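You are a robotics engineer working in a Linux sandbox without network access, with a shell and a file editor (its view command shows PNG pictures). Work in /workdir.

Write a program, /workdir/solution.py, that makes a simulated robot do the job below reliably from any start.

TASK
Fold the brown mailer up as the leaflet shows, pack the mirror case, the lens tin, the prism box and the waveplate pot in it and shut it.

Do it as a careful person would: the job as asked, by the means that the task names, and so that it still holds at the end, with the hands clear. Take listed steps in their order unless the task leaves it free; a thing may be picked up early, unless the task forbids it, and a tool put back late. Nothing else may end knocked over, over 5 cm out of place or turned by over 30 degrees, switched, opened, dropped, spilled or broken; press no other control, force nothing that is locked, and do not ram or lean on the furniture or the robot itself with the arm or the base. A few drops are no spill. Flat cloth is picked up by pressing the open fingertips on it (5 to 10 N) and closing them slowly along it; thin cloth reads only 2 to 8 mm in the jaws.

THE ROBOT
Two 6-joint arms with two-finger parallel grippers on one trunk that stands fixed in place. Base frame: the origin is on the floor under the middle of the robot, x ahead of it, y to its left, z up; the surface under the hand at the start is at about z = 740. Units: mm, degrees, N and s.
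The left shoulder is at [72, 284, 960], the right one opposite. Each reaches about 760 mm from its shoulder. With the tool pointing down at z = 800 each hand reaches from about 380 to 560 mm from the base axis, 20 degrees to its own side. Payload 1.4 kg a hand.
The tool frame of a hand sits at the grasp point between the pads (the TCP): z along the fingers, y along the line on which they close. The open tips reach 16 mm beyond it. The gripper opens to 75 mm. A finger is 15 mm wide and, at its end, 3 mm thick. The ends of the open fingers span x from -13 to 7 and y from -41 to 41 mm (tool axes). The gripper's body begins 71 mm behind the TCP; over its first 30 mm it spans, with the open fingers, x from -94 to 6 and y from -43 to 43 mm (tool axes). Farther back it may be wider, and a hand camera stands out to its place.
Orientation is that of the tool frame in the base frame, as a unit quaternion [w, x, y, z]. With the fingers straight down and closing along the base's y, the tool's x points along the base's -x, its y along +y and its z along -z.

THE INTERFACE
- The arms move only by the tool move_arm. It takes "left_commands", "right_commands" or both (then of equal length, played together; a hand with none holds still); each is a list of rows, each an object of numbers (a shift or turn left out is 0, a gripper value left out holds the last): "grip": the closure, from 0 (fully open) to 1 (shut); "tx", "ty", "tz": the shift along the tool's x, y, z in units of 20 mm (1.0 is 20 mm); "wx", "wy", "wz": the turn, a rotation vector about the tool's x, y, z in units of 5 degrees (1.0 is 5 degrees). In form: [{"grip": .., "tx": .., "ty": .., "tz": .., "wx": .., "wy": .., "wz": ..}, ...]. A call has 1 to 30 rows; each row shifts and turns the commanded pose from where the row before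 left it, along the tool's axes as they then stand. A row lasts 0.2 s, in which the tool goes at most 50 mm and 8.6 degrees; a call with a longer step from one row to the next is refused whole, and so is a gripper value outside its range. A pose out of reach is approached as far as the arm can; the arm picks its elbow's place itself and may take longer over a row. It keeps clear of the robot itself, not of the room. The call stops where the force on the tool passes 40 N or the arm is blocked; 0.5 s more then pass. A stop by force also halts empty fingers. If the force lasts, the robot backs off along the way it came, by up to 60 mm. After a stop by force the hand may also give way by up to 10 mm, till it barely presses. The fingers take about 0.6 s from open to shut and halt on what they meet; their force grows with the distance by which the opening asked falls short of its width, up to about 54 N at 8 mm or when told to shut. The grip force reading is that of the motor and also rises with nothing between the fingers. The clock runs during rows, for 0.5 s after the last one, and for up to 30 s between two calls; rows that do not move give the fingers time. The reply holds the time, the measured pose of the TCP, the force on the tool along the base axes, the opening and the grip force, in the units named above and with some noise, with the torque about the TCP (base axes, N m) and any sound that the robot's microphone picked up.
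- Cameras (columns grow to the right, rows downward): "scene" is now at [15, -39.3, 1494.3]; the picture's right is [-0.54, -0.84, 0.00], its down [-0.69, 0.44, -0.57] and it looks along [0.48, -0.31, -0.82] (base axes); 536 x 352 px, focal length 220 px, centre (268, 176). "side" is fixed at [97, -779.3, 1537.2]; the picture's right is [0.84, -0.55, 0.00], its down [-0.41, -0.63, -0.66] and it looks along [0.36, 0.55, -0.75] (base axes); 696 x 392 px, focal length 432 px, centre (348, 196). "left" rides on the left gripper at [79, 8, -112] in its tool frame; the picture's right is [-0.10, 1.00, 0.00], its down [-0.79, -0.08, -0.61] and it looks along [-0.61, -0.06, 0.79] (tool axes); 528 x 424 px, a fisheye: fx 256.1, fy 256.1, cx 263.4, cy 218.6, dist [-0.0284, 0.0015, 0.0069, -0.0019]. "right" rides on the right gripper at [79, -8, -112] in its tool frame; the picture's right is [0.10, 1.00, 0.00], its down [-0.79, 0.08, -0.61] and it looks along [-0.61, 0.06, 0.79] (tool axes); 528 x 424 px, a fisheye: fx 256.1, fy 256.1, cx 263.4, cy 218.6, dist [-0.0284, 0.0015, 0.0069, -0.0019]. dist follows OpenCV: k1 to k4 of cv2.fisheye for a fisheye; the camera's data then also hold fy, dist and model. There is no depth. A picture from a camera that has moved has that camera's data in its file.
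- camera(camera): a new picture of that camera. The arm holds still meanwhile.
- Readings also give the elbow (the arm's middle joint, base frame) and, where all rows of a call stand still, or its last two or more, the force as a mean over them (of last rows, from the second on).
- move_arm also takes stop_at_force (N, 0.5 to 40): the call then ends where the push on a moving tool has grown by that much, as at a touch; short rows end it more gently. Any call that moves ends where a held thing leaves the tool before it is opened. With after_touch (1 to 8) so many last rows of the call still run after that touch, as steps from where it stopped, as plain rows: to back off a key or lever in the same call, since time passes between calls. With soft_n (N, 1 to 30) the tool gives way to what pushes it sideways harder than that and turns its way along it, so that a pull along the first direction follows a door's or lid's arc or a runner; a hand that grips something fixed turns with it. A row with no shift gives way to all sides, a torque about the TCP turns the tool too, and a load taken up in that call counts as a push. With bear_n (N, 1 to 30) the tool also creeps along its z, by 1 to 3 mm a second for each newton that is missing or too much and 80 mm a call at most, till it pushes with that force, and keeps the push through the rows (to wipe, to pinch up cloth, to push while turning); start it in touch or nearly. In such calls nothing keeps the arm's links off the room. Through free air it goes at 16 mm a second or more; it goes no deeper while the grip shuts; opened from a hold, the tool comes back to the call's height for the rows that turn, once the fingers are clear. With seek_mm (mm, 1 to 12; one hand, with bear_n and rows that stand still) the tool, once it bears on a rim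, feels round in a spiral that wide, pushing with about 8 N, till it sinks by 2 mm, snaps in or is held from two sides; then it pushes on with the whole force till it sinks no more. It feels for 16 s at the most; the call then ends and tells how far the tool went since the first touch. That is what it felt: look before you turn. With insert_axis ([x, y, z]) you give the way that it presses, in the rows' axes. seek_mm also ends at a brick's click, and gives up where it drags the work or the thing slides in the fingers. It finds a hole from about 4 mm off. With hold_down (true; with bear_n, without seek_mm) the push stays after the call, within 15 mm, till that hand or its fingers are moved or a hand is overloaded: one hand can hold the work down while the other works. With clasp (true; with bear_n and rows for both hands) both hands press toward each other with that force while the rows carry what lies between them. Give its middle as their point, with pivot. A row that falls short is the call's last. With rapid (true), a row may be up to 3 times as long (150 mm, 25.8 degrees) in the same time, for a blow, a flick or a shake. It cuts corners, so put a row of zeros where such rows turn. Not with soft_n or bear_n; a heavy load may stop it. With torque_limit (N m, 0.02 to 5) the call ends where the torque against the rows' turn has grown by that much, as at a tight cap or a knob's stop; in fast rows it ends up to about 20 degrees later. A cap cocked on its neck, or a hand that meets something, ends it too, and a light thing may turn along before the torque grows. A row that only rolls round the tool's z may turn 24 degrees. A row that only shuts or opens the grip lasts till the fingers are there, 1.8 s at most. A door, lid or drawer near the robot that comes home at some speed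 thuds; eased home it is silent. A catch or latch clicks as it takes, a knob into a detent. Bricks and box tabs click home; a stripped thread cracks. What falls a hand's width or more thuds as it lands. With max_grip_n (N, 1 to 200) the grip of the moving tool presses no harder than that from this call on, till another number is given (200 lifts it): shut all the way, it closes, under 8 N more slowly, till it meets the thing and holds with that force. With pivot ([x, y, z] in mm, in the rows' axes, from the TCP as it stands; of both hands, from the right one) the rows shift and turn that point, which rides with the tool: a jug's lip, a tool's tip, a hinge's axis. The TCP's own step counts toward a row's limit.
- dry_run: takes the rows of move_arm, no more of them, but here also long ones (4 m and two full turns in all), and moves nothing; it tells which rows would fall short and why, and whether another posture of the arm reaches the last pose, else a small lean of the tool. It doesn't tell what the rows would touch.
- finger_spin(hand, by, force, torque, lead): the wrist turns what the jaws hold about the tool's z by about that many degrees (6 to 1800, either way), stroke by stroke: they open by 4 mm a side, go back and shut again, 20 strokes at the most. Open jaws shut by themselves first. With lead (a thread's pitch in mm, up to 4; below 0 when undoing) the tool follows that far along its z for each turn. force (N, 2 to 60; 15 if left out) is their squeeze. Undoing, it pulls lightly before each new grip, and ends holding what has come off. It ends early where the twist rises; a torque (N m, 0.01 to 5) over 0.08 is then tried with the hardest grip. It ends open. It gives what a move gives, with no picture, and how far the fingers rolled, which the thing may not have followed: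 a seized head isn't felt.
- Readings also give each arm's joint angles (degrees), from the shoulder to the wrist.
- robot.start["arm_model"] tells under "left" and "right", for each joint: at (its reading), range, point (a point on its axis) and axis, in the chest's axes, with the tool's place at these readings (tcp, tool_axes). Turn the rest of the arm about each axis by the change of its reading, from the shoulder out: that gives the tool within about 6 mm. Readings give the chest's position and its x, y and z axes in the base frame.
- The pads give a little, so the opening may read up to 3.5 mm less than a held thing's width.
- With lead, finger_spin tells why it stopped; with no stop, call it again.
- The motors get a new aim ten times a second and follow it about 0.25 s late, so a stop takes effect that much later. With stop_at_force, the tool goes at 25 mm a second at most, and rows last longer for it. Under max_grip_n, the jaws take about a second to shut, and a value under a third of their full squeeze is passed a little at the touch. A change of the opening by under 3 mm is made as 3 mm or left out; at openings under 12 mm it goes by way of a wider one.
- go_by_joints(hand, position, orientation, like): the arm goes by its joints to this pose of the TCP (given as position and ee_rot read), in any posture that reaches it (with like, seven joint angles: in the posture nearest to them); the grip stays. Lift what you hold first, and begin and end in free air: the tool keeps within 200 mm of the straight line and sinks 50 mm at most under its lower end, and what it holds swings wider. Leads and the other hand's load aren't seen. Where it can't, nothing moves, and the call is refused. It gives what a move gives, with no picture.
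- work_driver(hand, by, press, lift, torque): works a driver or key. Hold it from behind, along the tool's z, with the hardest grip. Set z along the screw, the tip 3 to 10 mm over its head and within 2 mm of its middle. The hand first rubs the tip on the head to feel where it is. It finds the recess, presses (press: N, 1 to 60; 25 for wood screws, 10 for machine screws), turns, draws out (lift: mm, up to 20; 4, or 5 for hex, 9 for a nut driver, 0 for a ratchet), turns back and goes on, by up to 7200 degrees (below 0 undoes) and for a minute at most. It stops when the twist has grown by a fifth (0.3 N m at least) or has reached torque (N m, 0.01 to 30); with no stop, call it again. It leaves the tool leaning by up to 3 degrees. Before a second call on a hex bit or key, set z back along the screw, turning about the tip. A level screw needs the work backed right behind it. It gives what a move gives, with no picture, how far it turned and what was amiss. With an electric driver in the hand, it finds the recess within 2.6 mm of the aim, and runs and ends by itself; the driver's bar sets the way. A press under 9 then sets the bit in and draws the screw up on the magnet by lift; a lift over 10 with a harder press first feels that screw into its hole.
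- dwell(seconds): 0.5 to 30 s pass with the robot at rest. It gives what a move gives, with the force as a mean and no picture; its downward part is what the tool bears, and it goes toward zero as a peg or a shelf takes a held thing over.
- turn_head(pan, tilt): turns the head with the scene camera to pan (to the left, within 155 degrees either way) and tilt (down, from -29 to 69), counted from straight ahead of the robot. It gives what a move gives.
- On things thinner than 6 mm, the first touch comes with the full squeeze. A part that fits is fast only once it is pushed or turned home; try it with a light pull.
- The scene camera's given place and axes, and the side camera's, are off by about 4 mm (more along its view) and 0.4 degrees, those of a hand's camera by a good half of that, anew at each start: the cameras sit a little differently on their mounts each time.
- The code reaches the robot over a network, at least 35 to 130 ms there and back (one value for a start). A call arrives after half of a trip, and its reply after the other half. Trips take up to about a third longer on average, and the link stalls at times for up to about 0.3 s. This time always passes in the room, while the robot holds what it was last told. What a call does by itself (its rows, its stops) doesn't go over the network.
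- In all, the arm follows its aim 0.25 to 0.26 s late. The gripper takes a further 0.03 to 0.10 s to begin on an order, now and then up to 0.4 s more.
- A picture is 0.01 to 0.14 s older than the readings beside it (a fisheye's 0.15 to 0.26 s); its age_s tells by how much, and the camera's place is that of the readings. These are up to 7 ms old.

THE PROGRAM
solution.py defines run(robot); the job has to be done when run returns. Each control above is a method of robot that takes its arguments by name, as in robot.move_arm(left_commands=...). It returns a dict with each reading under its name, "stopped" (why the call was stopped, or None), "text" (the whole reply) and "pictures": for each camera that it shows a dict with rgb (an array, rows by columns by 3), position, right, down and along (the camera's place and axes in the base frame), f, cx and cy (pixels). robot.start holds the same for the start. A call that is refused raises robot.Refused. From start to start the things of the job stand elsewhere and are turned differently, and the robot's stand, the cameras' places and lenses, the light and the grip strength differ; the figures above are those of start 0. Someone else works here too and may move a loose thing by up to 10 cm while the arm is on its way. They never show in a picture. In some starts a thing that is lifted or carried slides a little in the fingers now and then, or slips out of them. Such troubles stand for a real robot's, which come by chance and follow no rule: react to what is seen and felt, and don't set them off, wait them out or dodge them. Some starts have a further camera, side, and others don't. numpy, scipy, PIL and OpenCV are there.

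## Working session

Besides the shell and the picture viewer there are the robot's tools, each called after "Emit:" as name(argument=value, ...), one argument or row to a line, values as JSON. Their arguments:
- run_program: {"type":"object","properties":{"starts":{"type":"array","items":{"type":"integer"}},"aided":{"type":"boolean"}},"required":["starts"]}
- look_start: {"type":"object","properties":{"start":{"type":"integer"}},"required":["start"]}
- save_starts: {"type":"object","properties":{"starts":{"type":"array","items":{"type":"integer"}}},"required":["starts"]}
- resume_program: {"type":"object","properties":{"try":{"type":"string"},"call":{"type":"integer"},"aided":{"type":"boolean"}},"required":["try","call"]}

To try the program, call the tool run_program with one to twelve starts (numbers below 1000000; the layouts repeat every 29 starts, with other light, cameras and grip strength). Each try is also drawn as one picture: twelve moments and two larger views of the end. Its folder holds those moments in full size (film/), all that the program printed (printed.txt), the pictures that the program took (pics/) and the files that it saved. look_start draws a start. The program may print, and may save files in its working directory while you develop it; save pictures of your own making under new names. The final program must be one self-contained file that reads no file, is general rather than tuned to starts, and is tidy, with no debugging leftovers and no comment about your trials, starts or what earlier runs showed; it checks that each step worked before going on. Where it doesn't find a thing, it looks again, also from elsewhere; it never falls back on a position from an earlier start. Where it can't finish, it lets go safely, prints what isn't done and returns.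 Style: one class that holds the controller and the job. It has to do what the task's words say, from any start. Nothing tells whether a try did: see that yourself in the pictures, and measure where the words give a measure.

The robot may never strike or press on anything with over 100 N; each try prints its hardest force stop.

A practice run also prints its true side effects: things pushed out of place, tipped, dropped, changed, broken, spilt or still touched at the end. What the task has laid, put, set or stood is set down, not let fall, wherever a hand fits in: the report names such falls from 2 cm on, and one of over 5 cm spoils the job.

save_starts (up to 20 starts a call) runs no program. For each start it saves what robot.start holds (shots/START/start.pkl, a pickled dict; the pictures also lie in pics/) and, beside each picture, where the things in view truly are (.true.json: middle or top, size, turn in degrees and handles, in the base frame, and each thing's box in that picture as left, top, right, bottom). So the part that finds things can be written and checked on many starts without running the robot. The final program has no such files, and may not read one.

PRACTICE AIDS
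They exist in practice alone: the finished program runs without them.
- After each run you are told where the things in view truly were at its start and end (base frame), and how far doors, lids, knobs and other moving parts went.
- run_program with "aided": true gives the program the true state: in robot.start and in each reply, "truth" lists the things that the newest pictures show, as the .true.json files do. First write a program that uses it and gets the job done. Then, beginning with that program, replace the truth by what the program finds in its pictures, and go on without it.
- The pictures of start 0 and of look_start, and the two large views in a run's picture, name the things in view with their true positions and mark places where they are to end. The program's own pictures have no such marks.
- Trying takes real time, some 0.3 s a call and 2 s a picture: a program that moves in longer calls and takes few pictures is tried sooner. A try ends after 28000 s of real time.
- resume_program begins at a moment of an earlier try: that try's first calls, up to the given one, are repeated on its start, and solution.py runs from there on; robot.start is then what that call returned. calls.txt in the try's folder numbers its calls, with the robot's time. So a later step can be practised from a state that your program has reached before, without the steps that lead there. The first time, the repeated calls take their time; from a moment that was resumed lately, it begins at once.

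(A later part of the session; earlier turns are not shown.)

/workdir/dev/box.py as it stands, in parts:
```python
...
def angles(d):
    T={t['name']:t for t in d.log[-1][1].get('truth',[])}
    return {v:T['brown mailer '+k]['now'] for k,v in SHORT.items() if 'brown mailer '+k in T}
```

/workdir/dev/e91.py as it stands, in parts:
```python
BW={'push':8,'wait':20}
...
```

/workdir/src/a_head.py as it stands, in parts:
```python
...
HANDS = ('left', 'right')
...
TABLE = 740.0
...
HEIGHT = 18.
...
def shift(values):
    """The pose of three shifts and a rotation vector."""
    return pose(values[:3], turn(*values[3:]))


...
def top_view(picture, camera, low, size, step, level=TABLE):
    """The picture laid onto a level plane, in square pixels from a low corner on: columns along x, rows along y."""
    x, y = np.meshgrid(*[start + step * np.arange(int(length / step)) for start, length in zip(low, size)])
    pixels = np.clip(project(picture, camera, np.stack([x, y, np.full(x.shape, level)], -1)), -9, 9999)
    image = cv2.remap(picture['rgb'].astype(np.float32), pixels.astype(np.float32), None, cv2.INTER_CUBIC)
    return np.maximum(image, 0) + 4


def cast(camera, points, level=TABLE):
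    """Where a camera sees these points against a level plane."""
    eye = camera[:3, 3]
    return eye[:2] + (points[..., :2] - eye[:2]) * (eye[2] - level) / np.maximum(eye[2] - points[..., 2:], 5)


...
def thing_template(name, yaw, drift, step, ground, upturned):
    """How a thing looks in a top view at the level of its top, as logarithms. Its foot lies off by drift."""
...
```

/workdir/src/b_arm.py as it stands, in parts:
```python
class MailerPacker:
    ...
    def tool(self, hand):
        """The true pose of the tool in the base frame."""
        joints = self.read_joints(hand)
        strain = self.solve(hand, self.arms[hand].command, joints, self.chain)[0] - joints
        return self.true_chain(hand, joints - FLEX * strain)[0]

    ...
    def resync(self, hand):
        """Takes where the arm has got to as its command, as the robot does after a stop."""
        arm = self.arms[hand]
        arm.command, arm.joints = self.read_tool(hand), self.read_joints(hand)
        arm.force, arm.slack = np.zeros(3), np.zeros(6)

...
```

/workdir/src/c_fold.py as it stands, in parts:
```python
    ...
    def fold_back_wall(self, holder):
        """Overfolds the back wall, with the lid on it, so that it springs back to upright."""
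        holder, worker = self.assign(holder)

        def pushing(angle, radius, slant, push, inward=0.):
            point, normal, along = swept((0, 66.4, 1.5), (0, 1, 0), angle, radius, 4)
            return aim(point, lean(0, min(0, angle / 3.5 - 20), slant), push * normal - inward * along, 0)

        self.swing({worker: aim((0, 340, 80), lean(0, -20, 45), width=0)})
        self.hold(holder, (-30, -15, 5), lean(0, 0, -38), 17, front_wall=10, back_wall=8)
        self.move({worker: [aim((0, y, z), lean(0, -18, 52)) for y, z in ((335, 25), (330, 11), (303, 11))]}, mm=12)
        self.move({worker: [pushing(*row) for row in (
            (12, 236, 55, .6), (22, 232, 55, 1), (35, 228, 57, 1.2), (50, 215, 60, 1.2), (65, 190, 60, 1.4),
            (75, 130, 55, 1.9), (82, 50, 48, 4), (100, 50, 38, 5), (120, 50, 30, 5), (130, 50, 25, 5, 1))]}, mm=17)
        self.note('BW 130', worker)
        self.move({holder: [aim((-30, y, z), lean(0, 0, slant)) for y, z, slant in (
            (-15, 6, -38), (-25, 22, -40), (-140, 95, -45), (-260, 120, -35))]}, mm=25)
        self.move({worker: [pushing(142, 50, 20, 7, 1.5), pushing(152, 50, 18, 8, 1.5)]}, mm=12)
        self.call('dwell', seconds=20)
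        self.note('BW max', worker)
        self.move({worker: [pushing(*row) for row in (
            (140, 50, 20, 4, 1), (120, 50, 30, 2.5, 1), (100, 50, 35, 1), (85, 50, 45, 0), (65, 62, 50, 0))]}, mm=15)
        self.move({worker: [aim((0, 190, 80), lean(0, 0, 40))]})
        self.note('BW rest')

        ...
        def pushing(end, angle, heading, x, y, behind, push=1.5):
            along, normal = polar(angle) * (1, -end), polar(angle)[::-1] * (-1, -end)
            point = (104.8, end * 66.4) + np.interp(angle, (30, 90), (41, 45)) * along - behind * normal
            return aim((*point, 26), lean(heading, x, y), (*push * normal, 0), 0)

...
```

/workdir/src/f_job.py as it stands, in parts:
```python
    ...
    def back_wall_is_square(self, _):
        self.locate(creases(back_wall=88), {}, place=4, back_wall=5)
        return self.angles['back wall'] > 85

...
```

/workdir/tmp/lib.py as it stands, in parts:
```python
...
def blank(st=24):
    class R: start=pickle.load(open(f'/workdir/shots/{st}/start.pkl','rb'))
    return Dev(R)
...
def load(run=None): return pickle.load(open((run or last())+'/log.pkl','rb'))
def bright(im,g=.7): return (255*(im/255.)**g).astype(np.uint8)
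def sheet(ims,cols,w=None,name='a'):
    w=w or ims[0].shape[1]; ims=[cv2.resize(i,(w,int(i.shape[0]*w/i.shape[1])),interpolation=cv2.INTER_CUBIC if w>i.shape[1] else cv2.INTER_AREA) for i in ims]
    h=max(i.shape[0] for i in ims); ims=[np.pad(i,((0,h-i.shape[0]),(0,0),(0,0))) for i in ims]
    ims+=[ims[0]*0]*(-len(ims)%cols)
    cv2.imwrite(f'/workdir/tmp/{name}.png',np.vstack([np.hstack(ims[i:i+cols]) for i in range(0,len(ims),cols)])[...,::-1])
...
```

Emit:
run_program(
  starts=[347,341,342,343,346,340,345,349],
  aided=true,
)

```text
start 347: the program ran to its end; ended at 656 s after 305 calls; force stops 0; side effects: wj mailer front is still touched; picture: runs/098_start347/film.png
truly, at the start (base frame, mm): brown mailer middle [432.0, 90.0, 741.0], turned 177.0 degrees; mirror case middle [341.0, 301.0, 749.0], turned -98.0 degrees; brown mailer inside top [432.0, 86.0, 743.0], turned 177.0 degrees; lens tin middle [565.0, 286.0, 749.0], turned -96.0 degrees; prism box middle [264.0, -184.0, 749.0], turned 167.0 degrees; waveplate pot middle [387.0, -358.0, 749.0], turned -106.0 degrees; brown mailer right lid wing middle [302.0, -99.0, 741.0], turned to 0.0 degrees (shut 90.0, open 0.0); brown mailer lid middle [422.0, -104.0, 741.0], turned to 0.0 degrees (shut 90.0, open 0.0); brown mailer right outer wall middle [292.0, 98.0, 741.0], turned to -0.0 degrees (shut 90.0, open 0.0); brown mailer right front ear middle [303.0, 194.0, 741.0], turned to -0.0 degrees (shut 90.0, open 0.0); brown mailer right back ear middle [293.0, 1.0, 741.0], turned to 0.0 degrees (shut 90.0, open 0.0); brown mailer right wall top middle [258.0, 100.0, 741.0], turned to -0.0 degrees (shut 90.0, open 0.0); brown mailer right inner wall middle [223.0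, 101.0, 741.0], turned to -0.0 degrees (shut 90.0, open 0.0); brown mailer tuck flap middle [417.0, -197.0, 741.0], turned to -0.0 degrees (shut 90.0, open 0.0); brown mailer back wall middle [427.0, -8.0, 741.0], turned to -0.0 degrees (shut 90.0, open 0.0); brown mailer front wall middle [437.0, 188.0, 741.0], turned to 0.0 degrees (shut 90.0, open 0.0)
truly, at the end (base frame, mm): brown mailer middle [400.0, 3.0, 742.0], turned -89.0 degrees; mirror case middle [385.0, 406.0, 749.0], turned -71.0 degrees; brown mailer inside top [404.0, 3.0, 743.0], turned -89.0 degrees; lens tin middle [565.0, 286.0, 749.0], turned -96.0 degrees; prism box middle [363.0, -446.0, 749.0], turned 155.0 degrees; waveplate pot middle [460.0, -418.0, 749.0], turned -112.0 degrees; brown mailer left front ear middle [361.0, 107.0, 772.0], turned to 89.6 degrees (shut 90.0, open 0.0); brown mailer front wall middle [333.0, 2.0, 773.0], turned to 89.1 degrees (shut 90.0, open 0.0); brown mailer left wall top middle [398.0, 108.0, 805.0], turned to 83.0 degrees (shut 90.0, open 0.0); brown mailer left inner wall middle [398.0, 104.0, 774.0], turned to 96.3 degrees (shut 90.0, open 0.0); brown mailer left outer wall middle [398.0, 111.0, 773.0], turned to 89.6 degrees (shut 90.0, open 0.0); brown mailer left back ear middle [435.0, 108.0, 772.0], turned to 89.6 degrees (shut 90.0, open 0.0); brown mailer back wall middle [467.0, 3.0, 773.0], turned to 89.0 degrees (shut 90.0, open 0.0); brown mailer left lid wing middle [466.0, 124.0, 871.0], turned to 1.4 degrees (shut 90.0, open 0.0); brown mailer lid middle [468.0, 3.0, 870.0], turned to 0.1 degrees (shut 90.0, open 0.0); brown mailer right wall top middle [401.0, -102.0, 805.0], turned to 80.2 degrees (shut 90.0, open 0.0)
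truly, parts that move: brown mailer right lid wing turns from 90 (shut) to 0 (open) degrees: 0 at the start, 0 to 0.2 on the way, 0.1 at the end; brown mailer lid turns from 90 (shut) to 0 (open) degrees: 0 at the start, -4.4 to 0.9 on the way, 0.1 at the end; brown mailer right outer wall turns from 90 (shut) to 0 (open) degrees: -0 at the start, -0 to 89.9 on the way, 89.6 at the end; brown mailer right front ear turns from 90 (shut) to 0 (open) degrees: -0 at the start, -20.3 to 151.7 on the way, 89.6 at the end; brown mailer right back ear turns from 90 (shut) to 0 (open) degrees: 0 at the start, -17.6 to 143.7 on the way, 89.6 at the end; brown mailer right wall top turns from 90 (shut) to 0 (open) degrees: -0 at the start, -0.3 to 98.2 on the way, 80.2 at the end; brown mailer right inner wall turns from 90 (shut) to 0 (open) degrees: -0 at the start, -0.4 to 108.3 on the way, 99.1 at the end; brown mailer tuck flap turns from 90 (shut) to 0 (open) degrees: -0 at the start, -0.6 to 0.7 on the way, -0.5 at the end
{'push': 8, 'wait': 20}
DONE 305

start 341: the program ran to its end; ended at 928 s after 431 calls; force stops 2, the hardest at 40 N; side effects: wj mailer front is still touched; picture: runs/098_start341/film.png
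truly, at the start (base frame, mm): brown mailer middle [316.0, -25.0, 741.0], turned -111.0 degrees; mirror case middle [516.0, 312.0, 749.0], turned -170.0 degrees; brown mailer inside top [320.0, -27.0, 743.0], turned -111.0 degrees; lens tin middle [295.0, 350.0, 749.0], turned -177.0 degrees; prism box middle [328.0, -357.0, 749.0], turned -18.0 degrees; waveplate pot middle [496.0, -341.0, 749.0], turned 6.0 degrees; brown mailer right back ear middle [359.0, -186.0, 741.0], turned to 0.0 degrees (shut 90.0, open 0.0); brown mailer left front ear middle [274.0, 135.0, 741.0], turned to -0.0 degrees (shut 90.0, open 0.0); brown mailer left outer wall middle [366.0, 106.0, 741.0], turned to 0.0 degrees (shut 90.0, open 0.0); brown mailer left wall top middle [379.0, 138.0, 741.0], turned to 0.0 degrees (shut 90.0, open 0.0); brown mailer right outer wall middle [266.0, -156.0, 741.0], turned to 0.0 degrees (shut 90.0, open 0.0); brown mailer left inner wall middle [391.0, 170.0, 741.0], turned to 0.0 degrees (shut 90.0, open 0.0); brown mailer right lid wing middle [456.0, -208.0, 741.0], turned to 0.0 degrees (shut 90.0, open 0.0); brown mailer right wall top middle [254.0, -189.0, 741.0], turned to 0.0 degrees (shut 90.0, open 0.0); brown mailer back wall middle [408.0, -60.0, 741.0], turned to -0.0 degrees (shut 90.0, open 0.0); brown mailer front wall middle [225.0, 10.0, 741.0], turned to 0.0 degrees (shut 90.0, open 0.0)
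truly, at the end (base frame, mm): brown mailer middle [385.0, 5.0, 742.0], turned -87.0 degrees; mirror case middle [478.0, 399.0, 749.0], turned -167.0 degrees; brown mailer inside top [389.0, 5.0, 743.0], turned -87.0 degrees; lens tin middle [295.0, 350.0, 749.0], turned -177.0 degrees; prism box middle [373.0, -442.0, 749.0], turned -24.0 degrees; waveplate pot middle [490.0, -408.0, 749.0], turned -3.0 degrees; brown mailer right front ear middle [354.0, -103.0, 772.0], turned to 89.5 degrees (shut 90.0, open 0.0); brown mailer front wall middle [318.0, 1.0, 773.0], turned to 89.5 degrees (shut 90.0, open 0.0); brown mailer right outer wall middle [393.0, -129.0, 760.0], turned to 36.4 degrees (shut 90.0, open 0.0); brown mailer right wall top middle [395.0, -157.0, 781.0], turned to 0.9 degrees (shut 90.0, open 0.0); brown mailer right back ear middle [435.0, -101.0, 777.0], turned to 83.8 degrees (shut 90.0, open 0.0); brown mailer right inner wall middle [396.0, -184.0, 802.0], turned to 0.9 degrees (shut 90.0, open 0.0); brown mailer left wall top middle [376.0, 152.0, 795.0], turned to 34.0 degrees (shut 90.0, open 0.0); brown mailer left inner wall middle [378.0, 123.0, 809.0], turned to 73.3 degrees (shut 90.0, open 0.0); brown mailer back wall middle [458.0, 9.0, 773.0], turned to 78.5 degrees (shut 90.0, open 0.0); brown mailer left outer wall middle [377.0, 132.0, 766.0], turned to 51.9 degrees (shut 90.0, open 0.0)
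truly, parts that move: brown mailer right back ear turns from 90 (shut) to 0 (open) degrees: 0 at the start, -12.3 to 141.8 on the way, 83.8 at the end; brown mailer left front ear turns from 90 (shut) to 0 (open) degrees: -0 at the start, -25.4 to 152.4 on the way, 89.6 at the end; brown mailer left outer wall turns from 90 (shut) to 0 (open) degrees: 0 at the start, -0.1 to 90.5 on the way, 51.9 at the end; brown mailer left wall top turns from 90 (shut) to 0 (open) degrees: 0 at the start, -0.1 to 68.8 on the way, 34 at the end; brown mailer right outer wall turns from 90 (shut) to 0 (open) degrees: 0 at the start, 0 to 84.4 on the way, 36.4 at the end; brown mailer left inner wall turns from 90 (shut) to 0 (open) degrees: 0 at the start, 0 to 122.5 on the way, 73.3 at the end; brown mailer right lid wing turns from 90 (shut) to 0 (open) degrees: 0 at the start, 0 to 0.2 on the way, 0.1 at the end; brown mailer right wall top turns from 90 (shut) to 0 (open) degrees: 0 at the start, -1.1 to 6.8 on the way, 0.9 at the end
{'push': 8, 'wait': 2}
Trying to roll the left side in: stopped in row 10 (left hand): the force on the tool passed its limit at 40 N (the readings are from after the stop); the commanded pose is now the measured one
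Trying to roll the left side in: stopped in row 11 (left hand): the force on the tool passed its limit at 40 N (the readings are from after the stop); the commanded pose is now the measured one
ABORT #429 RuntimeError('could not roll the left side in') go:1996

start 342: the program ran to its end; ended at 641 s after 289 calls; force stops 0; side effects: wj mailer front is still touched; picture: runs/098_start342/film.png
truly, at the start (base frame, mm): brown mailer middle [448.0, 58.0, 741.0], turned 31.0 degrees; mirror case middle [552.0, 350.0, 749.0], turned 63.0 degrees; brown mailer inside top [446.0, 62.0, 743.0], turned 31.0 degrees; lens tin middle [345.0, 480.0, 749.0], turned -150.0 degrees; prism box middle [295.0, -247.0, 749.0], turned -58.0 degrees; waveplate pot middle [410.0, -393.0, 749.0], turned -176.0 degrees; brown mailer lid middle [349.0, 226.0, 741.0], turned to 0.0 degrees (shut 90.0, open 0.0); brown mailer tuck flap middle [302.0, 306.0, 741.0], turned to -0.0 degrees (shut 90.0, open 0.0); brown mailer back wall middle [398.0, 143.0, 741.0], turned to -0.0 degrees (shut 90.0, open 0.0); brown mailer left lid wing middle [245.0, 166.0, 741.0], turned to 0.0 degrees (shut 90.0, open 0.0); brown mailer right lid wing middle [452.0, 288.0, 741.0], turned to 0.0 degrees (shut 90.0, open 0.0); brown mailer left back ear middle [283.0, 73.0, 741.0], turned to 0.0 degrees (shut 90.0, open 0.0); brown mailer left inner wall middle [268.0, -48.0, 741.0], turned to 0.0 degrees (shut 90.0, open 0.0); brown mailer left wall top middle [298.0, -31.0, 741.0], turned to 0.0 degrees (shut 90.0, open 0.0); brown mailer right back ear middle [515.0, 210.0, 741.0], turned to 0.0 degrees (shut 90.0, open 0.0); brown mailer left outer wall middle [328.0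, -13.0, 741.0], turned to 0.0 degrees (shut 90.0, open 0.0)
truly, at the end (base frame, mm): brown mailer middle [404.0, -7.0, 742.0], turned -90.0 degrees; mirror case middle [479.0, 422.0, 749.0], turned 106.0 degrees; brown mailer inside top [408.0, -7.0, 743.0], turned -90.0 degrees; lens tin middle [345.0, 480.0, 749.0], turned -150.0 degrees; prism box middle [350.0, -496.0, 749.0], turned -34.0 degrees; waveplate pot middle [410.0, -393.0, 749.0], turned -176.0 degrees; brown mailer right front ear middle [368.0, -113.0, 772.0], turned to 89.6 degrees (shut 90.0, open 0.0); brown mailer right inner wall middle [405.0, -109.0, 775.0], turned to 98.7 degrees (shut 90.0, open 0.0); brown mailer right wall top middle [405.0, -112.0, 805.0], turned to 80.6 degrees (shut 90.0, open 0.0); brown mailer front wall middle [337.0, -8.0, 773.0], turned to 89.3 degrees (shut 90.0, open 0.0); brown mailer right outer wall middle [405.0, -116.0, 773.0], turned to 89.6 degrees (shut 90.0, open 0.0); brown mailer right back ear middle [442.0, -112.0, 772.0], turned to 89.6 degrees (shut 90.0, open 0.0); brown mailer back wall middle [471.0, -7.0, 773.0], turned to 89.0 degrees (shut 90.0, open 0.0); brown mailer right lid wing middle [470.0, -127.0, 871.0], turned to 1.4 degrees (shut 90.0, open 0.0); brown mailer lid middle [470.0, -7.0, 870.0], turned to 2.2 degrees (shut 90.0, open 0.0); brown mailer left wall top middle [404.0, 98.0, 805.0], turned to 80.1 degrees (shut 90.0, open 0.0)
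truly, parts that move: brown mailer lid turns from 90 (shut) to 0 (open) degrees: 0 at the start, -1.9 to 4.4 on the way, 2.2 at the end; brown mailer tuck flap turns from 90 (shut) to 0 (open) degrees: -0 at the start, -1 to 0.1 on the way, -0.9 at the end; brown mailer back wall turns from 90 (shut) to 0 (open) degrees: -0 at the start, -0.1 to 143.4 on the way, 89 at the end; brown mailer left lid wing turns from 90 (shut) to 0 (open) degrees: 0 at the start, 0 to 0.1 on the way, 0.1 at the end; brown mailer right lid wing turns from 90 (shut) to 0 (open) degrees: 0 at the start, 0 to 2.6 on the way, 1.4 at the end; brown mailer left back ear turns from 90 (shut) to 0 (open) degrees: 0 at the start, -15.7 to 143.6 on the way, 89.6 at the end; brown mailer left inner wall turns from 90 (shut) to 0 (open) degrees: 0 at the start, 0 to 104.3 on the way, 99.1 at the end; brown mailer left wall top turns from 90 (shut) to 0 (open) degrees: 0 at the start, 0 to 98.1 on the way, 80.1 at the end
{'push': 8, 'wait': 4}
DONE 289

start 343: the program ran to its end; ended at 635 s after 298 calls; force stops 0; side effects: wj mailer front is still touched; picture: runs/098_start343/film.png
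truly, at the start (base frame, mm): brown mailer middle [378.0, -29.0, 741.0], turned -79.0 degrees; mirror case middle [577.0, 299.0, 749.0], turned -42.0 degrees; brown mailer inside top [382.0, -28.0, 743.0], turned -79.0 degrees; lens tin middle [486.0, 336.0, 749.0], turned 67.0 degrees; prism box middle [292.0, -280.0, 749.0], turned 128.0 degrees; waveplate pot middle [483.0, -475.0, 749.0], turned -160.0 degrees; brown mailer left wall top middle [345.0, 143.0, 741.0], turned to 0.0 degrees (shut 90.0, open 0.0); brown mailer left outer wall middle [351.0, 108.0, 741.0], turned to 0.0 degrees (shut 90.0, open 0.0); brown mailer right front ear middle [308.0, -180.0, 741.0], turned to -0.0 degrees (shut 90.0, open 0.0); brown mailer right outer wall middle [404.0, -167.0, 741.0], turned to 0.0 degrees (shut 90.0, open 0.0); brown mailer left inner wall middle [338.0, 176.0, 741.0], turned to 0.0 degrees (shut 90.0, open 0.0); brown mailer right wall top middle [411.0, -201.0, 741.0], turned to 0.0 degrees (shut 90.0, open 0.0); brown mailer left front ear middle [257.0, 85.0, 741.0], turned to -0.0 degrees (shut 90.0, open 0.0); brown mailer right inner wall middle [417.0, -235.0, 741.0], turned to 0.0 degrees (shut 90.0, open 0.0); brown mailer left back ear middle [447.0, 122.0, 741.0], turned to 0.0 degrees (shut 90.0, open 0.0); brown mailer right back ear middle [498.0, -143.0, 741.0], turned to 0.0 degrees (shut 90.0, open 0.0)
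truly, at the end (base frame, mm): brown mailer middle [400.0, -7.0, 742.0], turned -92.0 degrees; mirror case middle [396.0, 436.0, 749.0], turned 23.0 degrees; brown mailer inside top [404.0, -7.0, 743.0], turned -92.0 degrees; lens tin middle [484.0, 411.0, 749.0], turned 76.0 degrees; prism box middle [390.0, -413.0, 749.0], turned 161.0 degrees; waveplate pot middle [483.0, -475.0, 749.0], turned -160.0 degrees; brown mailer right front ear middle [360.0, -111.0, 772.0], turned to 89.6 degrees (shut 90.0, open 0.0); brown mailer front wall middle [333.0, -5.0, 773.0], turned to 89.0 degrees (shut 90.0, open 0.0); brown mailer right inner wall middle [397.0, -109.0, 775.0], turned to 98.7 degrees (shut 90.0, open 0.0); brown mailer right wall top middle [397.0, -112.0, 805.0], turned to 80.6 degrees (shut 90.0, open 0.0); brown mailer right outer wall middle [397.0, -116.0, 773.0], turned to 89.6 degrees (shut 90.0, open 0.0); brown mailer right back ear middle [434.0, -113.0, 772.0], turned to 89.6 degrees (shut 90.0, open 0.0); brown mailer back wall middle [467.0, -9.0, 773.0], turned to 89.0 degrees (shut 90.0, open 0.0); brown mailer right lid wing middle [464.0, -130.0, 871.0], turned to 1.4 degrees (shut 90.0, open 0.0); brown mailer lid middle [468.0, -9.0, 870.0], turned to 0.7 degrees (shut 90.0, open 0.0); brown mailer left wall top middle [403.0, 98.0, 805.0], turned to 80.9 degrees (shut 90.0, open 0.0)
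truly, parts that move: brown mailer left wall top turns from 90 (shut) to 0 (open) degrees: 0 at the start, -1.2 to 98.2 on the way, 80.9 at the end; brown mailer left outer wall turns from 90 (shut) to 0 (open) degrees: 0 at the start, 0 to 89.9 on the way, 89.6 at the end; brown mailer right front ear turns from 90 (shut) to 0 (open) degrees: -0 at the start, -19.8 to 150.1 on the way, 89.6 at the end; brown mailer right outer wall turns from 90 (shut) to 0 (open) degrees: 0 at the start, 0 to 89.9 on the way, 89.6 at the end; brown mailer left inner wall turns from 90 (shut) to 0 (open) degrees: 0 at the start, -1.2 to 108.5 on the way, 98.4 at the end; brown mailer right wall top turns from 90 (shut) to 0 (open) degrees: 0 at the start, 0 to 98 on the way, 80.6 at the end; brown mailer left front ear turns from 90 (shut) to 0 (open) degrees: -0 at the start, -19.8 to 152.6 on the way, 89.6 at the end; brown mailer right inner wall turns from 90 (shut) to 0 (open) degrees: 0 at the start, 0 to 108.8 on the way, 98.7 at the end
{'push': 8, 'wait': 7}
DONE 298

start 346: the program ran to its end; ended at 627 s after 279 calls; force stops 0; side effects: wj mailer front is still touched; picture: runs/098_start346/film.png
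truly, at the start (base frame, mm): brown mailer middle [431.0, -84.0, 741.0], turned -39.0 degrees; mirror case middle [404.0, 252.0, 749.0], turned 142.0 degrees; brown mailer inside top [434.0, -81.0, 743.0], turned -39.0 degrees; lens tin middle [423.0, 336.0, 749.0], turned -94.0 degrees; prism box middle [482.0, -510.0, 749.0], turned 10.0 degrees; waveplate pot middle [481.0, -423.0, 749.0], turned -95.0 degrees; brown mailer front wall middle [369.0, -160.0, 741.0], turned to 0.0 degrees (shut 90.0, open 0.0); brown mailer left inner wall middle [270.0, 49.0, 741.0], turned to 0.0 degrees (shut 90.0, open 0.0); brown mailer left wall top middle [296.0, 27.0, 741.0], turned to 0.0 degrees (shut 90.0, open 0.0); brown mailer right front ear middle [474.0, -244.0, 741.0], turned to -0.0 degrees (shut 90.0, open 0.0); brown mailer left front ear middle [266.0, -73.0, 741.0], turned to -0.0 degrees (shut 90.0, open 0.0); brown mailer left outer wall middle [323.0, 5.0, 741.0], turned to 0.0 degrees (shut 90.0, open 0.0); brown mailer left back ear middle [389.0, 76.0, 741.0], turned to 0.0 degrees (shut 90.0, open 0.0); brown mailer right outer wall middle [539.0, -173.0, 741.0], turned to 0.0 degrees (shut 90.0, open 0.0); brown mailer right wall top middle [566.0, -195.0, 741.0], turned to 0.0 degrees (shut 90.0, open 0.0); brown mailer left lid wing middle [463.0, 144.0, 741.0], turned to 0.0 degrees (shut 90.0, open 0.0)
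truly, at the end (base frame, mm): brown mailer middle [400.0, -7.0, 742.0], turned -92.0 degrees; mirror case middle [433.0, 426.0, 749.0], turned -161.0 degrees; brown mailer inside top [404.0, -7.0, 743.0], turned -92.0 degrees; lens tin middle [358.0, 476.0, 749.0], turned -69.0 degrees; prism box middle [482.0, -510.0, 749.0], turned 10.0 degrees; waveplate pot middle [481.0, -423.0, 749.0], turned -95.0 degrees; brown mailer right front ear middle [360.0, -110.0, 772.0], turned to 89.6 degrees (shut 90.0, open 0.0); brown mailer front wall middle [333.0, -4.0, 773.0], turned to 89.2 degrees (shut 90.0, open 0.0); brown mailer right inner wall middle [397.0, -108.0, 774.0], turned to 95.9 degrees (shut 90.0, open 0.0); brown mailer right wall top middle [397.0, -112.0, 805.0], turned to 83.4 degrees (shut 90.0, open 0.0); brown mailer right outer wall middle [397.0, -115.0, 773.0], turned to 89.6 degrees (shut 90.0, open 0.0); brown mailer right back ear middle [434.0, -113.0, 772.0], turned to 89.6 degrees (shut 90.0, open 0.0); brown mailer back wall middle [467.0, -9.0, 773.0], turned to 89.1 degrees (shut 90.0, open 0.0); brown mailer right lid wing middle [464.0, -129.0, 871.0], turned to 1.4 degrees (shut 90.0, open 0.0); brown mailer lid middle [469.0, -9.0, 870.0], turned to 0.1 degrees (shut 90.0, open 0.0); brown mailer left wall top middle [404.0, 98.0, 805.0], turned to 82.0 degrees (shut 90.0, open 0.0)
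truly, parts that move: brown mailer front wall turns from 90 (shut) to 0 (open) degrees: 0 at the start, 0 to 144.2 on the way, 89.2 at the end; brown mailer left inner wall turns from 90 (shut) to 0 (open) degrees: 0 at the start, -1.6 to 110.1 on the way, 97.3 at the end; brown mailer left wall top turns from 90 (shut) to 0 (open) degrees: 0 at the start, -1.6 to 98.2 on the way, 82 at the end; brown mailer right front ear turns from 90 (shut) to 0 (open) degrees: -0 at the start, -21.7 to 153.2 on the way, 89.6 at the end; brown mailer left front ear turns from 90 (shut) to 0 (open) degrees: -0 at the start, -21.7 to 150.9 on the way, 89.6 at the end; brown mailer left outer wall turns from 90 (shut) to 0 (open) degrees: 0 at the start, 0 to 90.2 on the way, 89.6 at the end; brown mailer left back ear turns from 90 (shut) to 0 (open) degrees: 0 at the start, -19.6 to 146.1 on the way, 89.6 at the end; brown mailer right outer wall turns from 90 (shut) to 0 (open) degrees: 0 at the start, 0 to 90.2 on the way, 89.6 at the end
{'push': 8, 'wait': 10}
DONE 279

start 340: the program ran to its end; ended at 538 s after 300 calls; force stops 0; side effects: none; picture: runs/098_start340/film.png
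truly, at the start (base frame, mm): brown mailer middle [408.0, -152.0, 741.0], turned -72.0 degrees; mirror case middle [411.0, 222.0, 749.0], turned 22.0 degrees; brown mailer inside top [412.0, -151.0, 743.0], turned -72.0 degrees; lens tin middle [597.0, 184.0, 749.0], turned 139.0 degrees; prism box middle [395.0, -542.0, 749.0], turned -140.0 degrees; waveplate pot middle [651.0, -539.0, 749.0], turned 104.0 degrees; brown mailer right front ear middle [357.0, -310.0, 741.0], turned to -0.0 degrees (shut 90.0, open 0.0); brown mailer left inner wall middle [345.0, 48.0, 741.0], turned to 0.0 degrees (shut 90.0, open 0.0); brown mailer left wall top middle [356.0, 15.0, 741.0], turned to 0.0 degrees (shut 90.0, open 0.0); brown mailer left front ear middle [275.0, -52.0, 741.0], turned to -0.0 degrees (shut 90.0, open 0.0); brown mailer left outer wall middle [366.0, -18.0, 741.0], turned to 0.0 degrees (shut 90.0, open 0.0); brown mailer front wall middle [315.0, -181.0, 741.0], turned to 0.0 degrees (shut 90.0, open 0.0); brown mailer right outer wall middle [450.0, -285.0, 741.0], turned to 0.0 degrees (shut 90.0, open 0.0); brown mailer right wall top middle [461.0, -319.0, 741.0], turned to 0.0 degrees (shut 90.0, open 0.0); brown mailer right inner wall middle [471.0, -351.0, 741.0], turned to 0.0 degrees (shut 90.0, open 0.0); brown mailer left back ear middle [460.0, 6.0, 741.0], turned to 0.0 degrees (shut 90.0, open 0.0)
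truly, at the end (base frame, mm): brown mailer middle [408.0, -152.0, 741.0], turned -72.0 degrees; mirror case middle [472.0, 414.0, 749.0], turned 16.0 degrees; brown mailer inside top [412.0, -151.0, 743.0], turned -72.0 degrees; lens tin middle [365.0, 449.0, 749.0], turned 178.0 degrees; prism box middle [395.0, -542.0, 749.0], turned -140.0 degrees; waveplate pot middle [663.0, -552.0, 749.0], turned 70.0 degrees; brown mailer right front ear middle [357.0, -310.0, 741.0], turned to -0.0 degrees (shut 90.0, open 0.0); brown mailer right inner wall middle [471.0, -351.0, 741.0], turned to 0.0 degrees (shut 90.0, open 0.0); brown mailer right wall top middle [461.0, -319.0, 741.0], turned to 0.0 degrees (shut 90.0, open 0.0); brown mailer right outer wall middle [450.0, -285.0, 741.0], turned to 0.0 degrees (shut 90.0, open 0.0); brown mailer front wall middle [315.0, -181.0, 741.0], turned to 0.0 degrees (shut 90.0, open 0.0); brown mailer right back ear middle [541.0, -251.0, 741.0], turned to 0.0 degrees (shut 90.0, open 0.0)
truly, parts that move: brown mailer right front ear turns from 90 (shut) to 0 (open) degrees: -0 at the start, -0 to -0 on the way, -0 at the end; brown mailer left inner wall turns from 90 (shut) to 0 (open) degrees: 0 at the start, 0 to 0 on the way, 0 at the end; brown mailer left wall top turns from 90 (shut) to 0 (open) degrees: 0 at the start, 0 to 0 on the way, 0 at the end; brown mailer left front ear turns from 90 (shut) to 0 (open) degrees: -0 at the start, -0 to -0 on the way, -0 at the end; brown mailer left outer wall turns from 90 (shut) to 0 (open) degrees: 0 at the start, 0 to 0 on the way, 0 at the end; brown mailer front wall turns from 90 (shut) to 0 (open) degrees: 0 at the start, 0 to 0 on the way, 0 at the end; brown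 mailer right outer wall turns from 90 (shut) to 0 (open) degrees: 0 at the start, 0 to 0 on the way, 0 at the end; brown mailer right wall top turns from 90 (shut) to 0 (open) degrees: 0 at the start, 0 to 0 on the way, 0 at the end
{'push': 10, 'wait': 20}
Trying to clear the table: the waveplate pot is not in the fingers
ABORT #298 RuntimeError('could not clear the table') go:1996

start 345: the program ran to its end; ended at 655 s after 294 calls; force stops 0; side effects: wj mailer front is still touched; picture: runs/098_start345/film.png
truly, at the start (base frame, mm): brown mailer middle [506.0, 82.0, 741.0], turned 118.0 degrees; mirror case middle [376.0, 374.0, 749.0], turned -70.0 degrees; brown mailer inside top [503.0, 80.0, 743.0], turned 118.0 degrees; lens tin middle [481.0, 453.0, 749.0], turned -53.0 degrees; prism box middle [437.0, -319.0, 749.0], turned 86.0 degrees; waveplate pot middle [306.0, -301.0, 749.0], turned 42.0 degrees; brown mailer right back ear middle [358.0, 155.0, 741.0], turned to 0.0 degrees (shut 90.0, open 0.0); brown mailer left lid wing middle [390.0, -117.0, 741.0], turned to 0.0 degrees (shut 90.0, open 0.0); brown mailer tuck flap middle [253.0, -54.0, 741.0], turned to -0.0 degrees (shut 90.0, open 0.0); brown mailer right wall top middle [424.0, 236.0, 741.0], turned to 0.0 degrees (shut 90.0, open 0.0); brown mailer right inner wall middle [408.0, 266.0, 741.0], turned to 0.0 degrees (shut 90.0, open 0.0); brown mailer lid middle [335.0, -10.0, 741.0], turned to 0.0 degrees (shut 90.0, open 0.0); brown mailer right outer wall middle [440.0, 205.0, 741.0], turned to 0.0 degrees (shut 90.0, open 0.0); brown mailer right lid wing middle [277.0, 96.0, 741.0], turned to 0.0 degrees (shut 90.0, open 0.0); brown mailer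 left back ear middle [485.0, -83.0, 741.0], turned to 0.0 degrees (shut 90.0, open 0.0); brown mailer back wall middle [420.0, 36.0, 741.0], turned to -0.0 degrees (shut 90.0, open 0.0)
truly, at the end (base frame, mm): brown mailer middle [398.0, 4.0, 742.0], turned -90.0 degrees; mirror case middle [388.0, 407.0, 749.0], turned -72.0 degrees; brown mailer inside top [402.0, 4.0, 743.0], turned -90.0 degrees; lens tin middle [481.0, 453.0, 749.0], turned -53.0 degrees; prism box middle [452.0, -417.0, 749.0], turned -17.0 degrees; waveplate pot middle [306.0, -301.0, 749.0], turned 42.0 degrees; brown mailer left front ear middle [361.0, 109.0, 772.0], turned to 89.6 degrees (shut 90.0, open 0.0); brown mailer front wall middle [331.0, 4.0, 773.0], turned to 89.2 degrees (shut 90.0, open 0.0); brown mailer left inner wall middle [398.0, 105.0, 774.0], turned to 94.8 degrees (shut 90.0, open 0.0); brown mailer left wall top middle [398.0, 109.0, 805.0], turned to 84.5 degrees (shut 90.0, open 0.0); brown mailer left outer wall middle [398.0, 112.0, 773.0], turned to 89.6 degrees (shut 90.0, open 0.0); brown mailer left back ear middle [435.0, 109.0, 772.0], turned to 89.6 degrees (shut 90.0, open 0.0); brown mailer back wall middle [465.0, 4.0, 773.0], turned to 89.0 degrees (shut 90.0, open 0.0); brown mailer left lid wing middle [466.0, 124.0, 871.0], turned to 1.4 degrees (shut 90.0, open 0.0); brown mailer lid middle [466.0, 4.0, 870.0], turned to 0.4 degrees (shut 90.0, open 0.0); brown mailer right wall top middle [397.0, -101.0, 805.0], turned to 81.6 degrees (shut 90.0, open 0.0)
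truly, parts that move: brown mailer right back ear turns from 90 (shut) to 0 (open) degrees: 0 at the start, -31 to 147.1 on the way, 89.6 at the end; brown mailer left lid wing turns from 90 (shut) to 0 (open) degrees: 0 at the start, -0.5 to 3.7 on the way, 1.4 at the end; brown mailer tuck flap turns from 90 (shut) to 0 (open) degrees: -0 at the start, -0.9 to 0.1 on the way, -0.8 at the end; brown mailer right wall top turns from 90 (shut) to 0 (open) degrees: 0 at the start, 0 to 98.2 on the way, 81.6 at the end; brown mailer right inner wall turns from 90 (shut) to 0 (open) degrees: 0 at the start, 0 to 110.7 on the way, 97.6 at the end; brown mailer lid turns from 90 (shut) to 0 (open) degrees: 0 at the start, -5.1 to 0.8 on the way, 0.4 at the end; brown mailer right outer wall turns from 90 (shut) to 0 (open) degrees: 0 at the start, 0 to 90 on the way, 89.6 at the end; brown mailer right lid wing turns from 90 (shut) to 0 (open) degrees: 0 at the start, -0.7 to 0.2 on the way, -0.7 at the end
{'push': 10, 'wait': 20}
DONE 294

start 349: the program ran to its end; ended at 688 s after 322 calls; force stops 0; side effects: wj mailer front is still touched; picture: runs/098_start349/film.png
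truly, at the start (base frame, mm): brown mailer middle [347.0, 71.0, 741.0], turned -144.0 degrees; mirror case middle [359.0, 414.0, 749.0], turned -21.0 degrees; brown mailer inside top [349.0, 68.0, 743.0], turned -144.0 degrees; lens tin middle [439.0, 345.0, 749.0], turned -77.0 degrees; prism box middle [283.0, -267.0, 749.0], turned 44.0 degrees; waveplate pot middle [377.0, -278.0, 749.0], turned -108.0 degrees; brown mailer right back ear middle [294.0, -86.0, 741.0], turned to 0.0 degrees (shut 90.0, open 0.0); brown mailer right outer wall middle [233.0, -11.0, 741.0], turned to 0.0 degrees (shut 90.0, open 0.0); brown mailer right wall top middle [205.0, -31.0, 741.0], turned to 0.0 degrees (shut 90.0, open 0.0); brown mailer left front ear middle [400.0, 228.0, 741.0], turned to -0.0 degrees (shut 90.0, open 0.0); brown mailer front wall middle [290.0, 150.0, 741.0], turned to 0.0 degrees (shut 90.0, open 0.0); brown mailer right inner wall middle [177.0, -51.0, 741.0], turned to 0.0 degrees (shut 90.0, open 0.0); brown mailer right lid wing middle [363.0, -159.0, 741.0], turned to 0.0 degrees (shut 90.0, open 0.0); brown mailer back wall middle [404.0, -9.0, 741.0], turned to -0.0 degrees (shut 90.0, open 0.0); brown mailer right front ear middle [181.0, 71.0, 741.0], turned to -0.0 degrees (shut 90.0, open 0.0); brown mailer left outer wall middle [460.0, 153.0, 741.0], turned to 0.0 degrees (shut 90.0, open 0.0)
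truly, at the end (base frame, mm): brown mailer middle [400.0, -3.0, 742.0], turned -89.0 degrees; mirror case middle [359.0, 414.0, 749.0], turned -21.0 degrees; brown mailer inside top [404.0, -2.0, 743.0], turned -89.0 degrees; lens tin middle [456.0, 404.0, 749.0], turned -69.0 degrees; prism box middle [339.0, -507.0, 749.0], turned -37.0 degrees; waveplate pot middle [406.0, -432.0, 749.0], turned -133.0 degrees; brown mailer left front ear middle [361.0, 102.0, 772.0], turned to 89.6 degrees (shut 90.0, open 0.0); brown mailer left inner wall middle [399.0, 99.0, 774.0], turned to 96.1 degrees (shut 90.0, open 0.0); brown mailer front wall middle [333.0, -4.0, 773.0], turned to 89.2 degrees (shut 90.0, open 0.0); brown mailer left wall top middle [398.0, 103.0, 805.0], turned to 83.2 degrees (shut 90.0, open 0.0); brown mailer left outer wall middle [398.0, 106.0, 773.0], turned to 89.6 degrees (shut 90.0, open 0.0); brown mailer left back ear middle [435.0, 103.0, 772.0], turned to 89.6 degrees (shut 90.0, open 0.0); brown mailer back wall middle [467.0, -1.0, 773.0], turned to 89.2 degrees (shut 90.0, open 0.0); brown mailer left lid wing middle [466.0, 119.0, 871.0], turned to 1.3 degrees (shut 90.0, open 0.0); brown mailer right lid wing middle [471.0, -122.0, 871.0], turned to -0.9 degrees (shut 90.0, open 0.0); brown mailer right wall top middle [402.0, -108.0, 805.0], turned to 84.0 degrees (shut 90.0, open 0.0)
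truly, parts that move: brown mailer right back ear turns from 90 (shut) to 0 (open) degrees: 0 at the start, -27.8 to 146.3 on the way, 89.6 at the end; brown mailer right outer wall turns from 90 (shut) to 0 (open) degrees: 0 at the start, 0 to 89.8 on the way, 89.6 at the end; brown mailer right wall top turns from 90 (shut) to 0 (open) degrees: 0 at the start, -1.1 to 98.2 on the way, 84 at the end; brown mailer left front ear turns from 90 (shut) to 0 (open) degrees: -0 at the start, -18.4 to 150.5 on the way, 89.6 at the end; brown mailer front wall turns from 90 (shut) to 0 (open) degrees: 0 at the start, -0.3 to 143 on the way, 89.2 at the end; brown mailer right inner wall turns from 90 (shut) to 0 (open) degrees: 0 at the start, -1.2 to 105 on the way, 95.3 at the end; brown mailer right lid wing turns from 90 (shut) to 0 (open) degrees: 0 at the start, -1 to 0.2 on the way, -0.9 at the end; brown mailer back wall turns from 90 (shut) to 0 (open) degrees: -0 at the start, -0 to 147.9 on the way, 89.2 at the end
{'push': 10, 'wait': 20}
DONE 322
```

```bash
cd /workdir && cp old/final_095.py solution.py; for s in 347 341 342 343 346 345 349; do echo "== $s $(grep ^plan runs/098_start$s/notes.txt | cut -d'{' -f2)"; grep -E "^BW max|^BW rest|^FW max" runs/098_start$s/notes.txt | cut -d'|' -f1 | sed -E 's/#[0-9]+ //' | tr '\n' ';'; echo; grep -A1 "^nudge" runs/098_start$s/notes.txt | tail -1 | cut -c1-60; grep -cE "^pinch [0-9]" runs/098_start$s/notes.txt;  grep -c RETRY runs/098_start$s/notes.txt; done; grep -vE "fit |guide" runs/098_start340/notes.txt | cut -c1-150 | head -32
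```

```text
== 347 'push': 8, 'wait': 20}
BW max d=6,-2,1 BW=144 LID=1 LBE=-18 RBE=-18 ;BW rest d=5,-5,1 BW=84 LBE=-6 RBE=-6;FW max d=0,1,0 FW=144 LFE=-20 RFE=-20 ;
 fit 0.92 w1128/1302 BW~86(85) #268 d=0,-1,0 BW=85 LW=2
3
0
== 341 'push': 8, 'wait': 2}
BW max d=3,0,0 BW=142 LID=0 LBE=-12 RBE=-12 ;BW rest d=1,-5,0 BW=78 LBE=-1 RBE=-1;FW max d=-1,1,-1 FW=146 LFE=-25 RFE=-25 ;
 fit 0.94 w453/495 BW~82(70) #276 d=-0,-0,0 RBE=84 LW=2
28
4
== 342 'push': 8, 'wait': 4}
BW max d=-1,-0,-1 BW=143 LID=4 LBE=-16 RBE=-16 ;BW rest d=-1,-4,-1 BW=82 LBE=-2 RBE=-2;FW max d=0,0,-1 FW=144 LFE=-21 RFE=-21 ;
 fit 0.95 w595/626 BW~83(72) #247 d=-1,-1,-0
4
0
== 343 'push': 8, 'wait': 7}
BW max d=-2,0,0 BW=144 LID=0 LBE=-19 RBE=-19 ;BW rest d=-2,-4,0 BW=83 LBE=-6 RBE=-6;FW max d=0,1,0 FW=144 LFE=-20 RFE=-20 ;
 fit 0.94 w546/551 BW~85(84) #264 d=-0,1,1 BW=84 RW=2
2
0
== 346 'push': 8, 'wait': 10}
BW max d=-3,-0,0 BW=145 LID=0 LBE=-20 RBE=-20 ;BW rest d=-3,-1,0 BW=84 LBE=-7 RBE=-7;FW max d=-1,1,0 FW=144 LFE=-22 RFE=-22 ;
 fit 0.94 w739/813 BW~87(74) #235 d=-0,-1,1 RBE=86
4
0
== 345 'push': 10, 'wait': 20}
BW max d=5,-0,1 BW=149 LID=0 LBE=-31 RBE=-31 ;BW rest d=5,-1,1 BW=88 LBE=-15 RBE=-15;FW max d=1,1,0 FW=144 LFE=-22 RFE=-22 ;
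 fit 0.92 w548/594 BW~91(89) #260 d=-0,-1,0 BW=89 LW=2
2
0
== 349 'push': 10, 'wait': 20}
BW max d=1,0,-1 BW=148 LID=1 LBE=-28 RBE=-28 ;BW rest d=2,-1,-1 BW=88 LBE=-13 RBE=-13;FW max d=1,2,-1 FW=143 BW=86 LFE=-18 RFE=-18 ;
 fit 0.92 w603/680 BW~90(89) #280 d=1,-0,0 BW=89
4
0
plan (408, -152) {'push': 10, 'wait': 20}
cal [array([-0.5, -0.1, 0.5, 2.1, -1.9, -0.4]), array([0.3, -0.2, 0.1, -6.3, 2.2, -2.8])] eye [1.9 2.9 1.8 -0.1 0.3 0 ] gauge [-1.5 1.3 -0.7]
== state 0 find the blank call 29
things {'wave': 0.78, 'mirr': 0.78, 'pris': 0.76, 'lens': 0.66} #33 d=0,0,-0
see waveplate pot 0.48 [8.7 -4.3 -12.5] #36 d=0,0,0 true-est [-10.1 0.6] z749 yaw 104 tilt 0
see waveplate pot 0.48 [8.7 -4.3 -11.1] #38 d=0,0,0 true-est [-10.1 0.5] z749 yaw 104 tilt 0
on top #41 d=0,0,0 | r [659 -543 770] e[4 -2 12] F[-5 2 8] w0.0
drawn #42 d=0,0,0 | r [590 -506 748] e[-4 0 -10] F[0 -1 1] w0.0
things {'wave': 0.8, 'mirr': 0.78, 'pris': 0.76, 'lens': 0.66} #47 d=0,0,-0
see mirror case 0.82 [1.6 1.5 -1 ] #49 d=0,0,0 true-est [2.2 -0.8] z749 yaw 22 tilt 0
down #52 d=0,0,0 | l [413 223 749] e[1 -1 1] F[0 0 1] w75.1
things {'mirr': 0.82, 'wave': 0.79, 'pris': 0.76, 'lens': 0.66} #64 d=0,0,-0
see waveplate pot 0.20 [5.2 10.8 -21.2] #66 d=0,0,0 true-est [-6.7 -15.2] z749 yaw 64 tilt 0
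see waveplate pot 0.37 [12.1 -5.8 -49.8] #68 d=0,0,0 true-est [-13.6 1.3] z749 yaw 64 tilt 0
things {'mirr': 0.82, 'wave': 0.81, 'pris': 0.77, 'lens': 0.65} #72 d=0,0,-0
see lens tin 0.65 [2.3 -0.5 0.5] #74 d=0,0,0 true-est [0.2 -1 ] z749 yaw 139 tilt 0
down #77 d=0,0,0 | l [599 184 750] e[-1 0 2] F[0 0 2] w71.8
things {'mirr': 0.82, 'wave': 0.79, 'pris': 0.76, 'lens': 0.7} #89 d=0,0,-0
see waveplate pot 0.18 [-18.3 -20.8 -64.3] #91 d=0,0,0 true-est [16.8 16.4] z749 yaw 64 tilt 0
see waveplate pot 0.41 [13.8 -6.2 -12.6] #93 d=0,0,0 true-est [-15.3 1.7] z749 yaw 64 tilt 0
things {'mirr': 0.82, 'wave': 0.79, 'pris': 0.77, 'lens': 0.7} #97 d=0,0,-0
see waveplate pot 0.40 [-29.1 9.1 -12.5] #99 d=0,0,0 true-est [27.5 -13.6] z749 yaw 64 tilt 0
see waveplate pot 0.40 [10.7 -5.2 -47.7] #101 d=0,0,0 true-est [-12.3 0.7] z749 yaw 64 tilt 0
things {'mirr': 0.81, 'wave': 0.8, 'pris': 0.77, 'lens': 0.69} #105 d=0,0,-0
see waveplate pot 0.28 [-26.8 9.7 -79 ] #107 d=0,0,0 true-est [25.3 -14.2] z749 yaw 64 tilt 0
see waveplate pot 0.44 [12.5 -6.4 -10.2] #109 d=0,0,0 true-est [-14.1 1.8] z749 yaw 64 tilt 0
things {'mirr': 0.81, 'wave': 0.8, 'pris': 0.76, 'lens': 0.7} #113 d=0,0,-0
see waveplate pot 0.19 [5 9.8 -0.8] #115 d=0,0,0 true-est [-6.6 -14.3] z749 yaw 64 tilt 0
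see waveplate pot 0.38 [11.1 -5 -47.3] #117 d=0,0,0 true-est [-12.7 0.6] z749 yaw 64 tilt 0
things {'mirr': 0.82, 'wave': 0.8, 'pris': 0.77, 'lens': 0.71} #121 d=0,0,-0
RETRY clear the table #122
things {'mirr': 0.82, 'wave': 0.79, 'pris': 0.77, 'lens': 0.7} #126 d=0,-0,-0
```

```bash
cd /workdir
python3 - <<'E'
p='/workdir/src/c_fold.py'; t=open(p).read(); a="pushing(152, 50, 18, 8, 1.5)"; assert a in t; open(p,'w').write(t.replace(a,"pushing(152, 50, 18, 9.5, 1.5)"))
p='/workdir/src/f_job.py'; t=open(p).read(); a="self.angles['back wall'] > 85"; assert a in t; open(p,'w').write(t.replace(a,"self.angles['back wall'] > 82"))
E
cat > tmp/t16.py <<'E'
exec(open('/workdir/tmp/lib.py').read())
L=load('/workdir/runs/098_start340'); out=[]
s=blank(24)
for c in (36,66,68,93):
    e=[e for e in L if e['call']==c][0]; s.now=e['now']
    for h in HANDS: s.arms[h].errors=e['errors'][h]; s.resync(h)
    pic=e['reply']['pictures']['right']; cam=s.tool('right')@pic['mount']@shift(s.arms['right'].errors[10:16])
    t=np.array(e['T']['waveplate pot']['centre'][:2]); print(c,cam[:3,3],t,e['things']['waveplate pot'])
    tv=top_view(pic,cam,t-70,[140,140],.4,TABLE+HEIGHT)
    drift=cast(cam,np.array([*t,TABLE]),TABLE+HEIGHT)-t
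    tp=thing_template('waveplate pot',104,drift,1.,1,False); print(drift)
    out+=[cv2.resize(bright(pic['rgb']),(350,280)),np.clip(tv*1.2,0,255).astype(np.uint8)]
sheet(out,4,330)
E
python3 tmp/t16.py
```

```text
36 [ 512.7 -491.9  865.4] [ 651. -539.] [ 646.2 -536.8   25.4]
[-19.8   6.8]
66 [ 519.4 -502.8  856.2] [ 658. -550.] [ 653.1 -547.2   73.7]
[-21.5   7.3]
68 [ 517.9 -502.2  854.2] [ 658. -550.] [ 653.1 -547.2   73.7]
[-22.1   7.5]
93 [ 519.1 -499.8  856.3] [ 658. -550.] [ 653.2 -547.2   73.5]
[-21.5   7.8]
```

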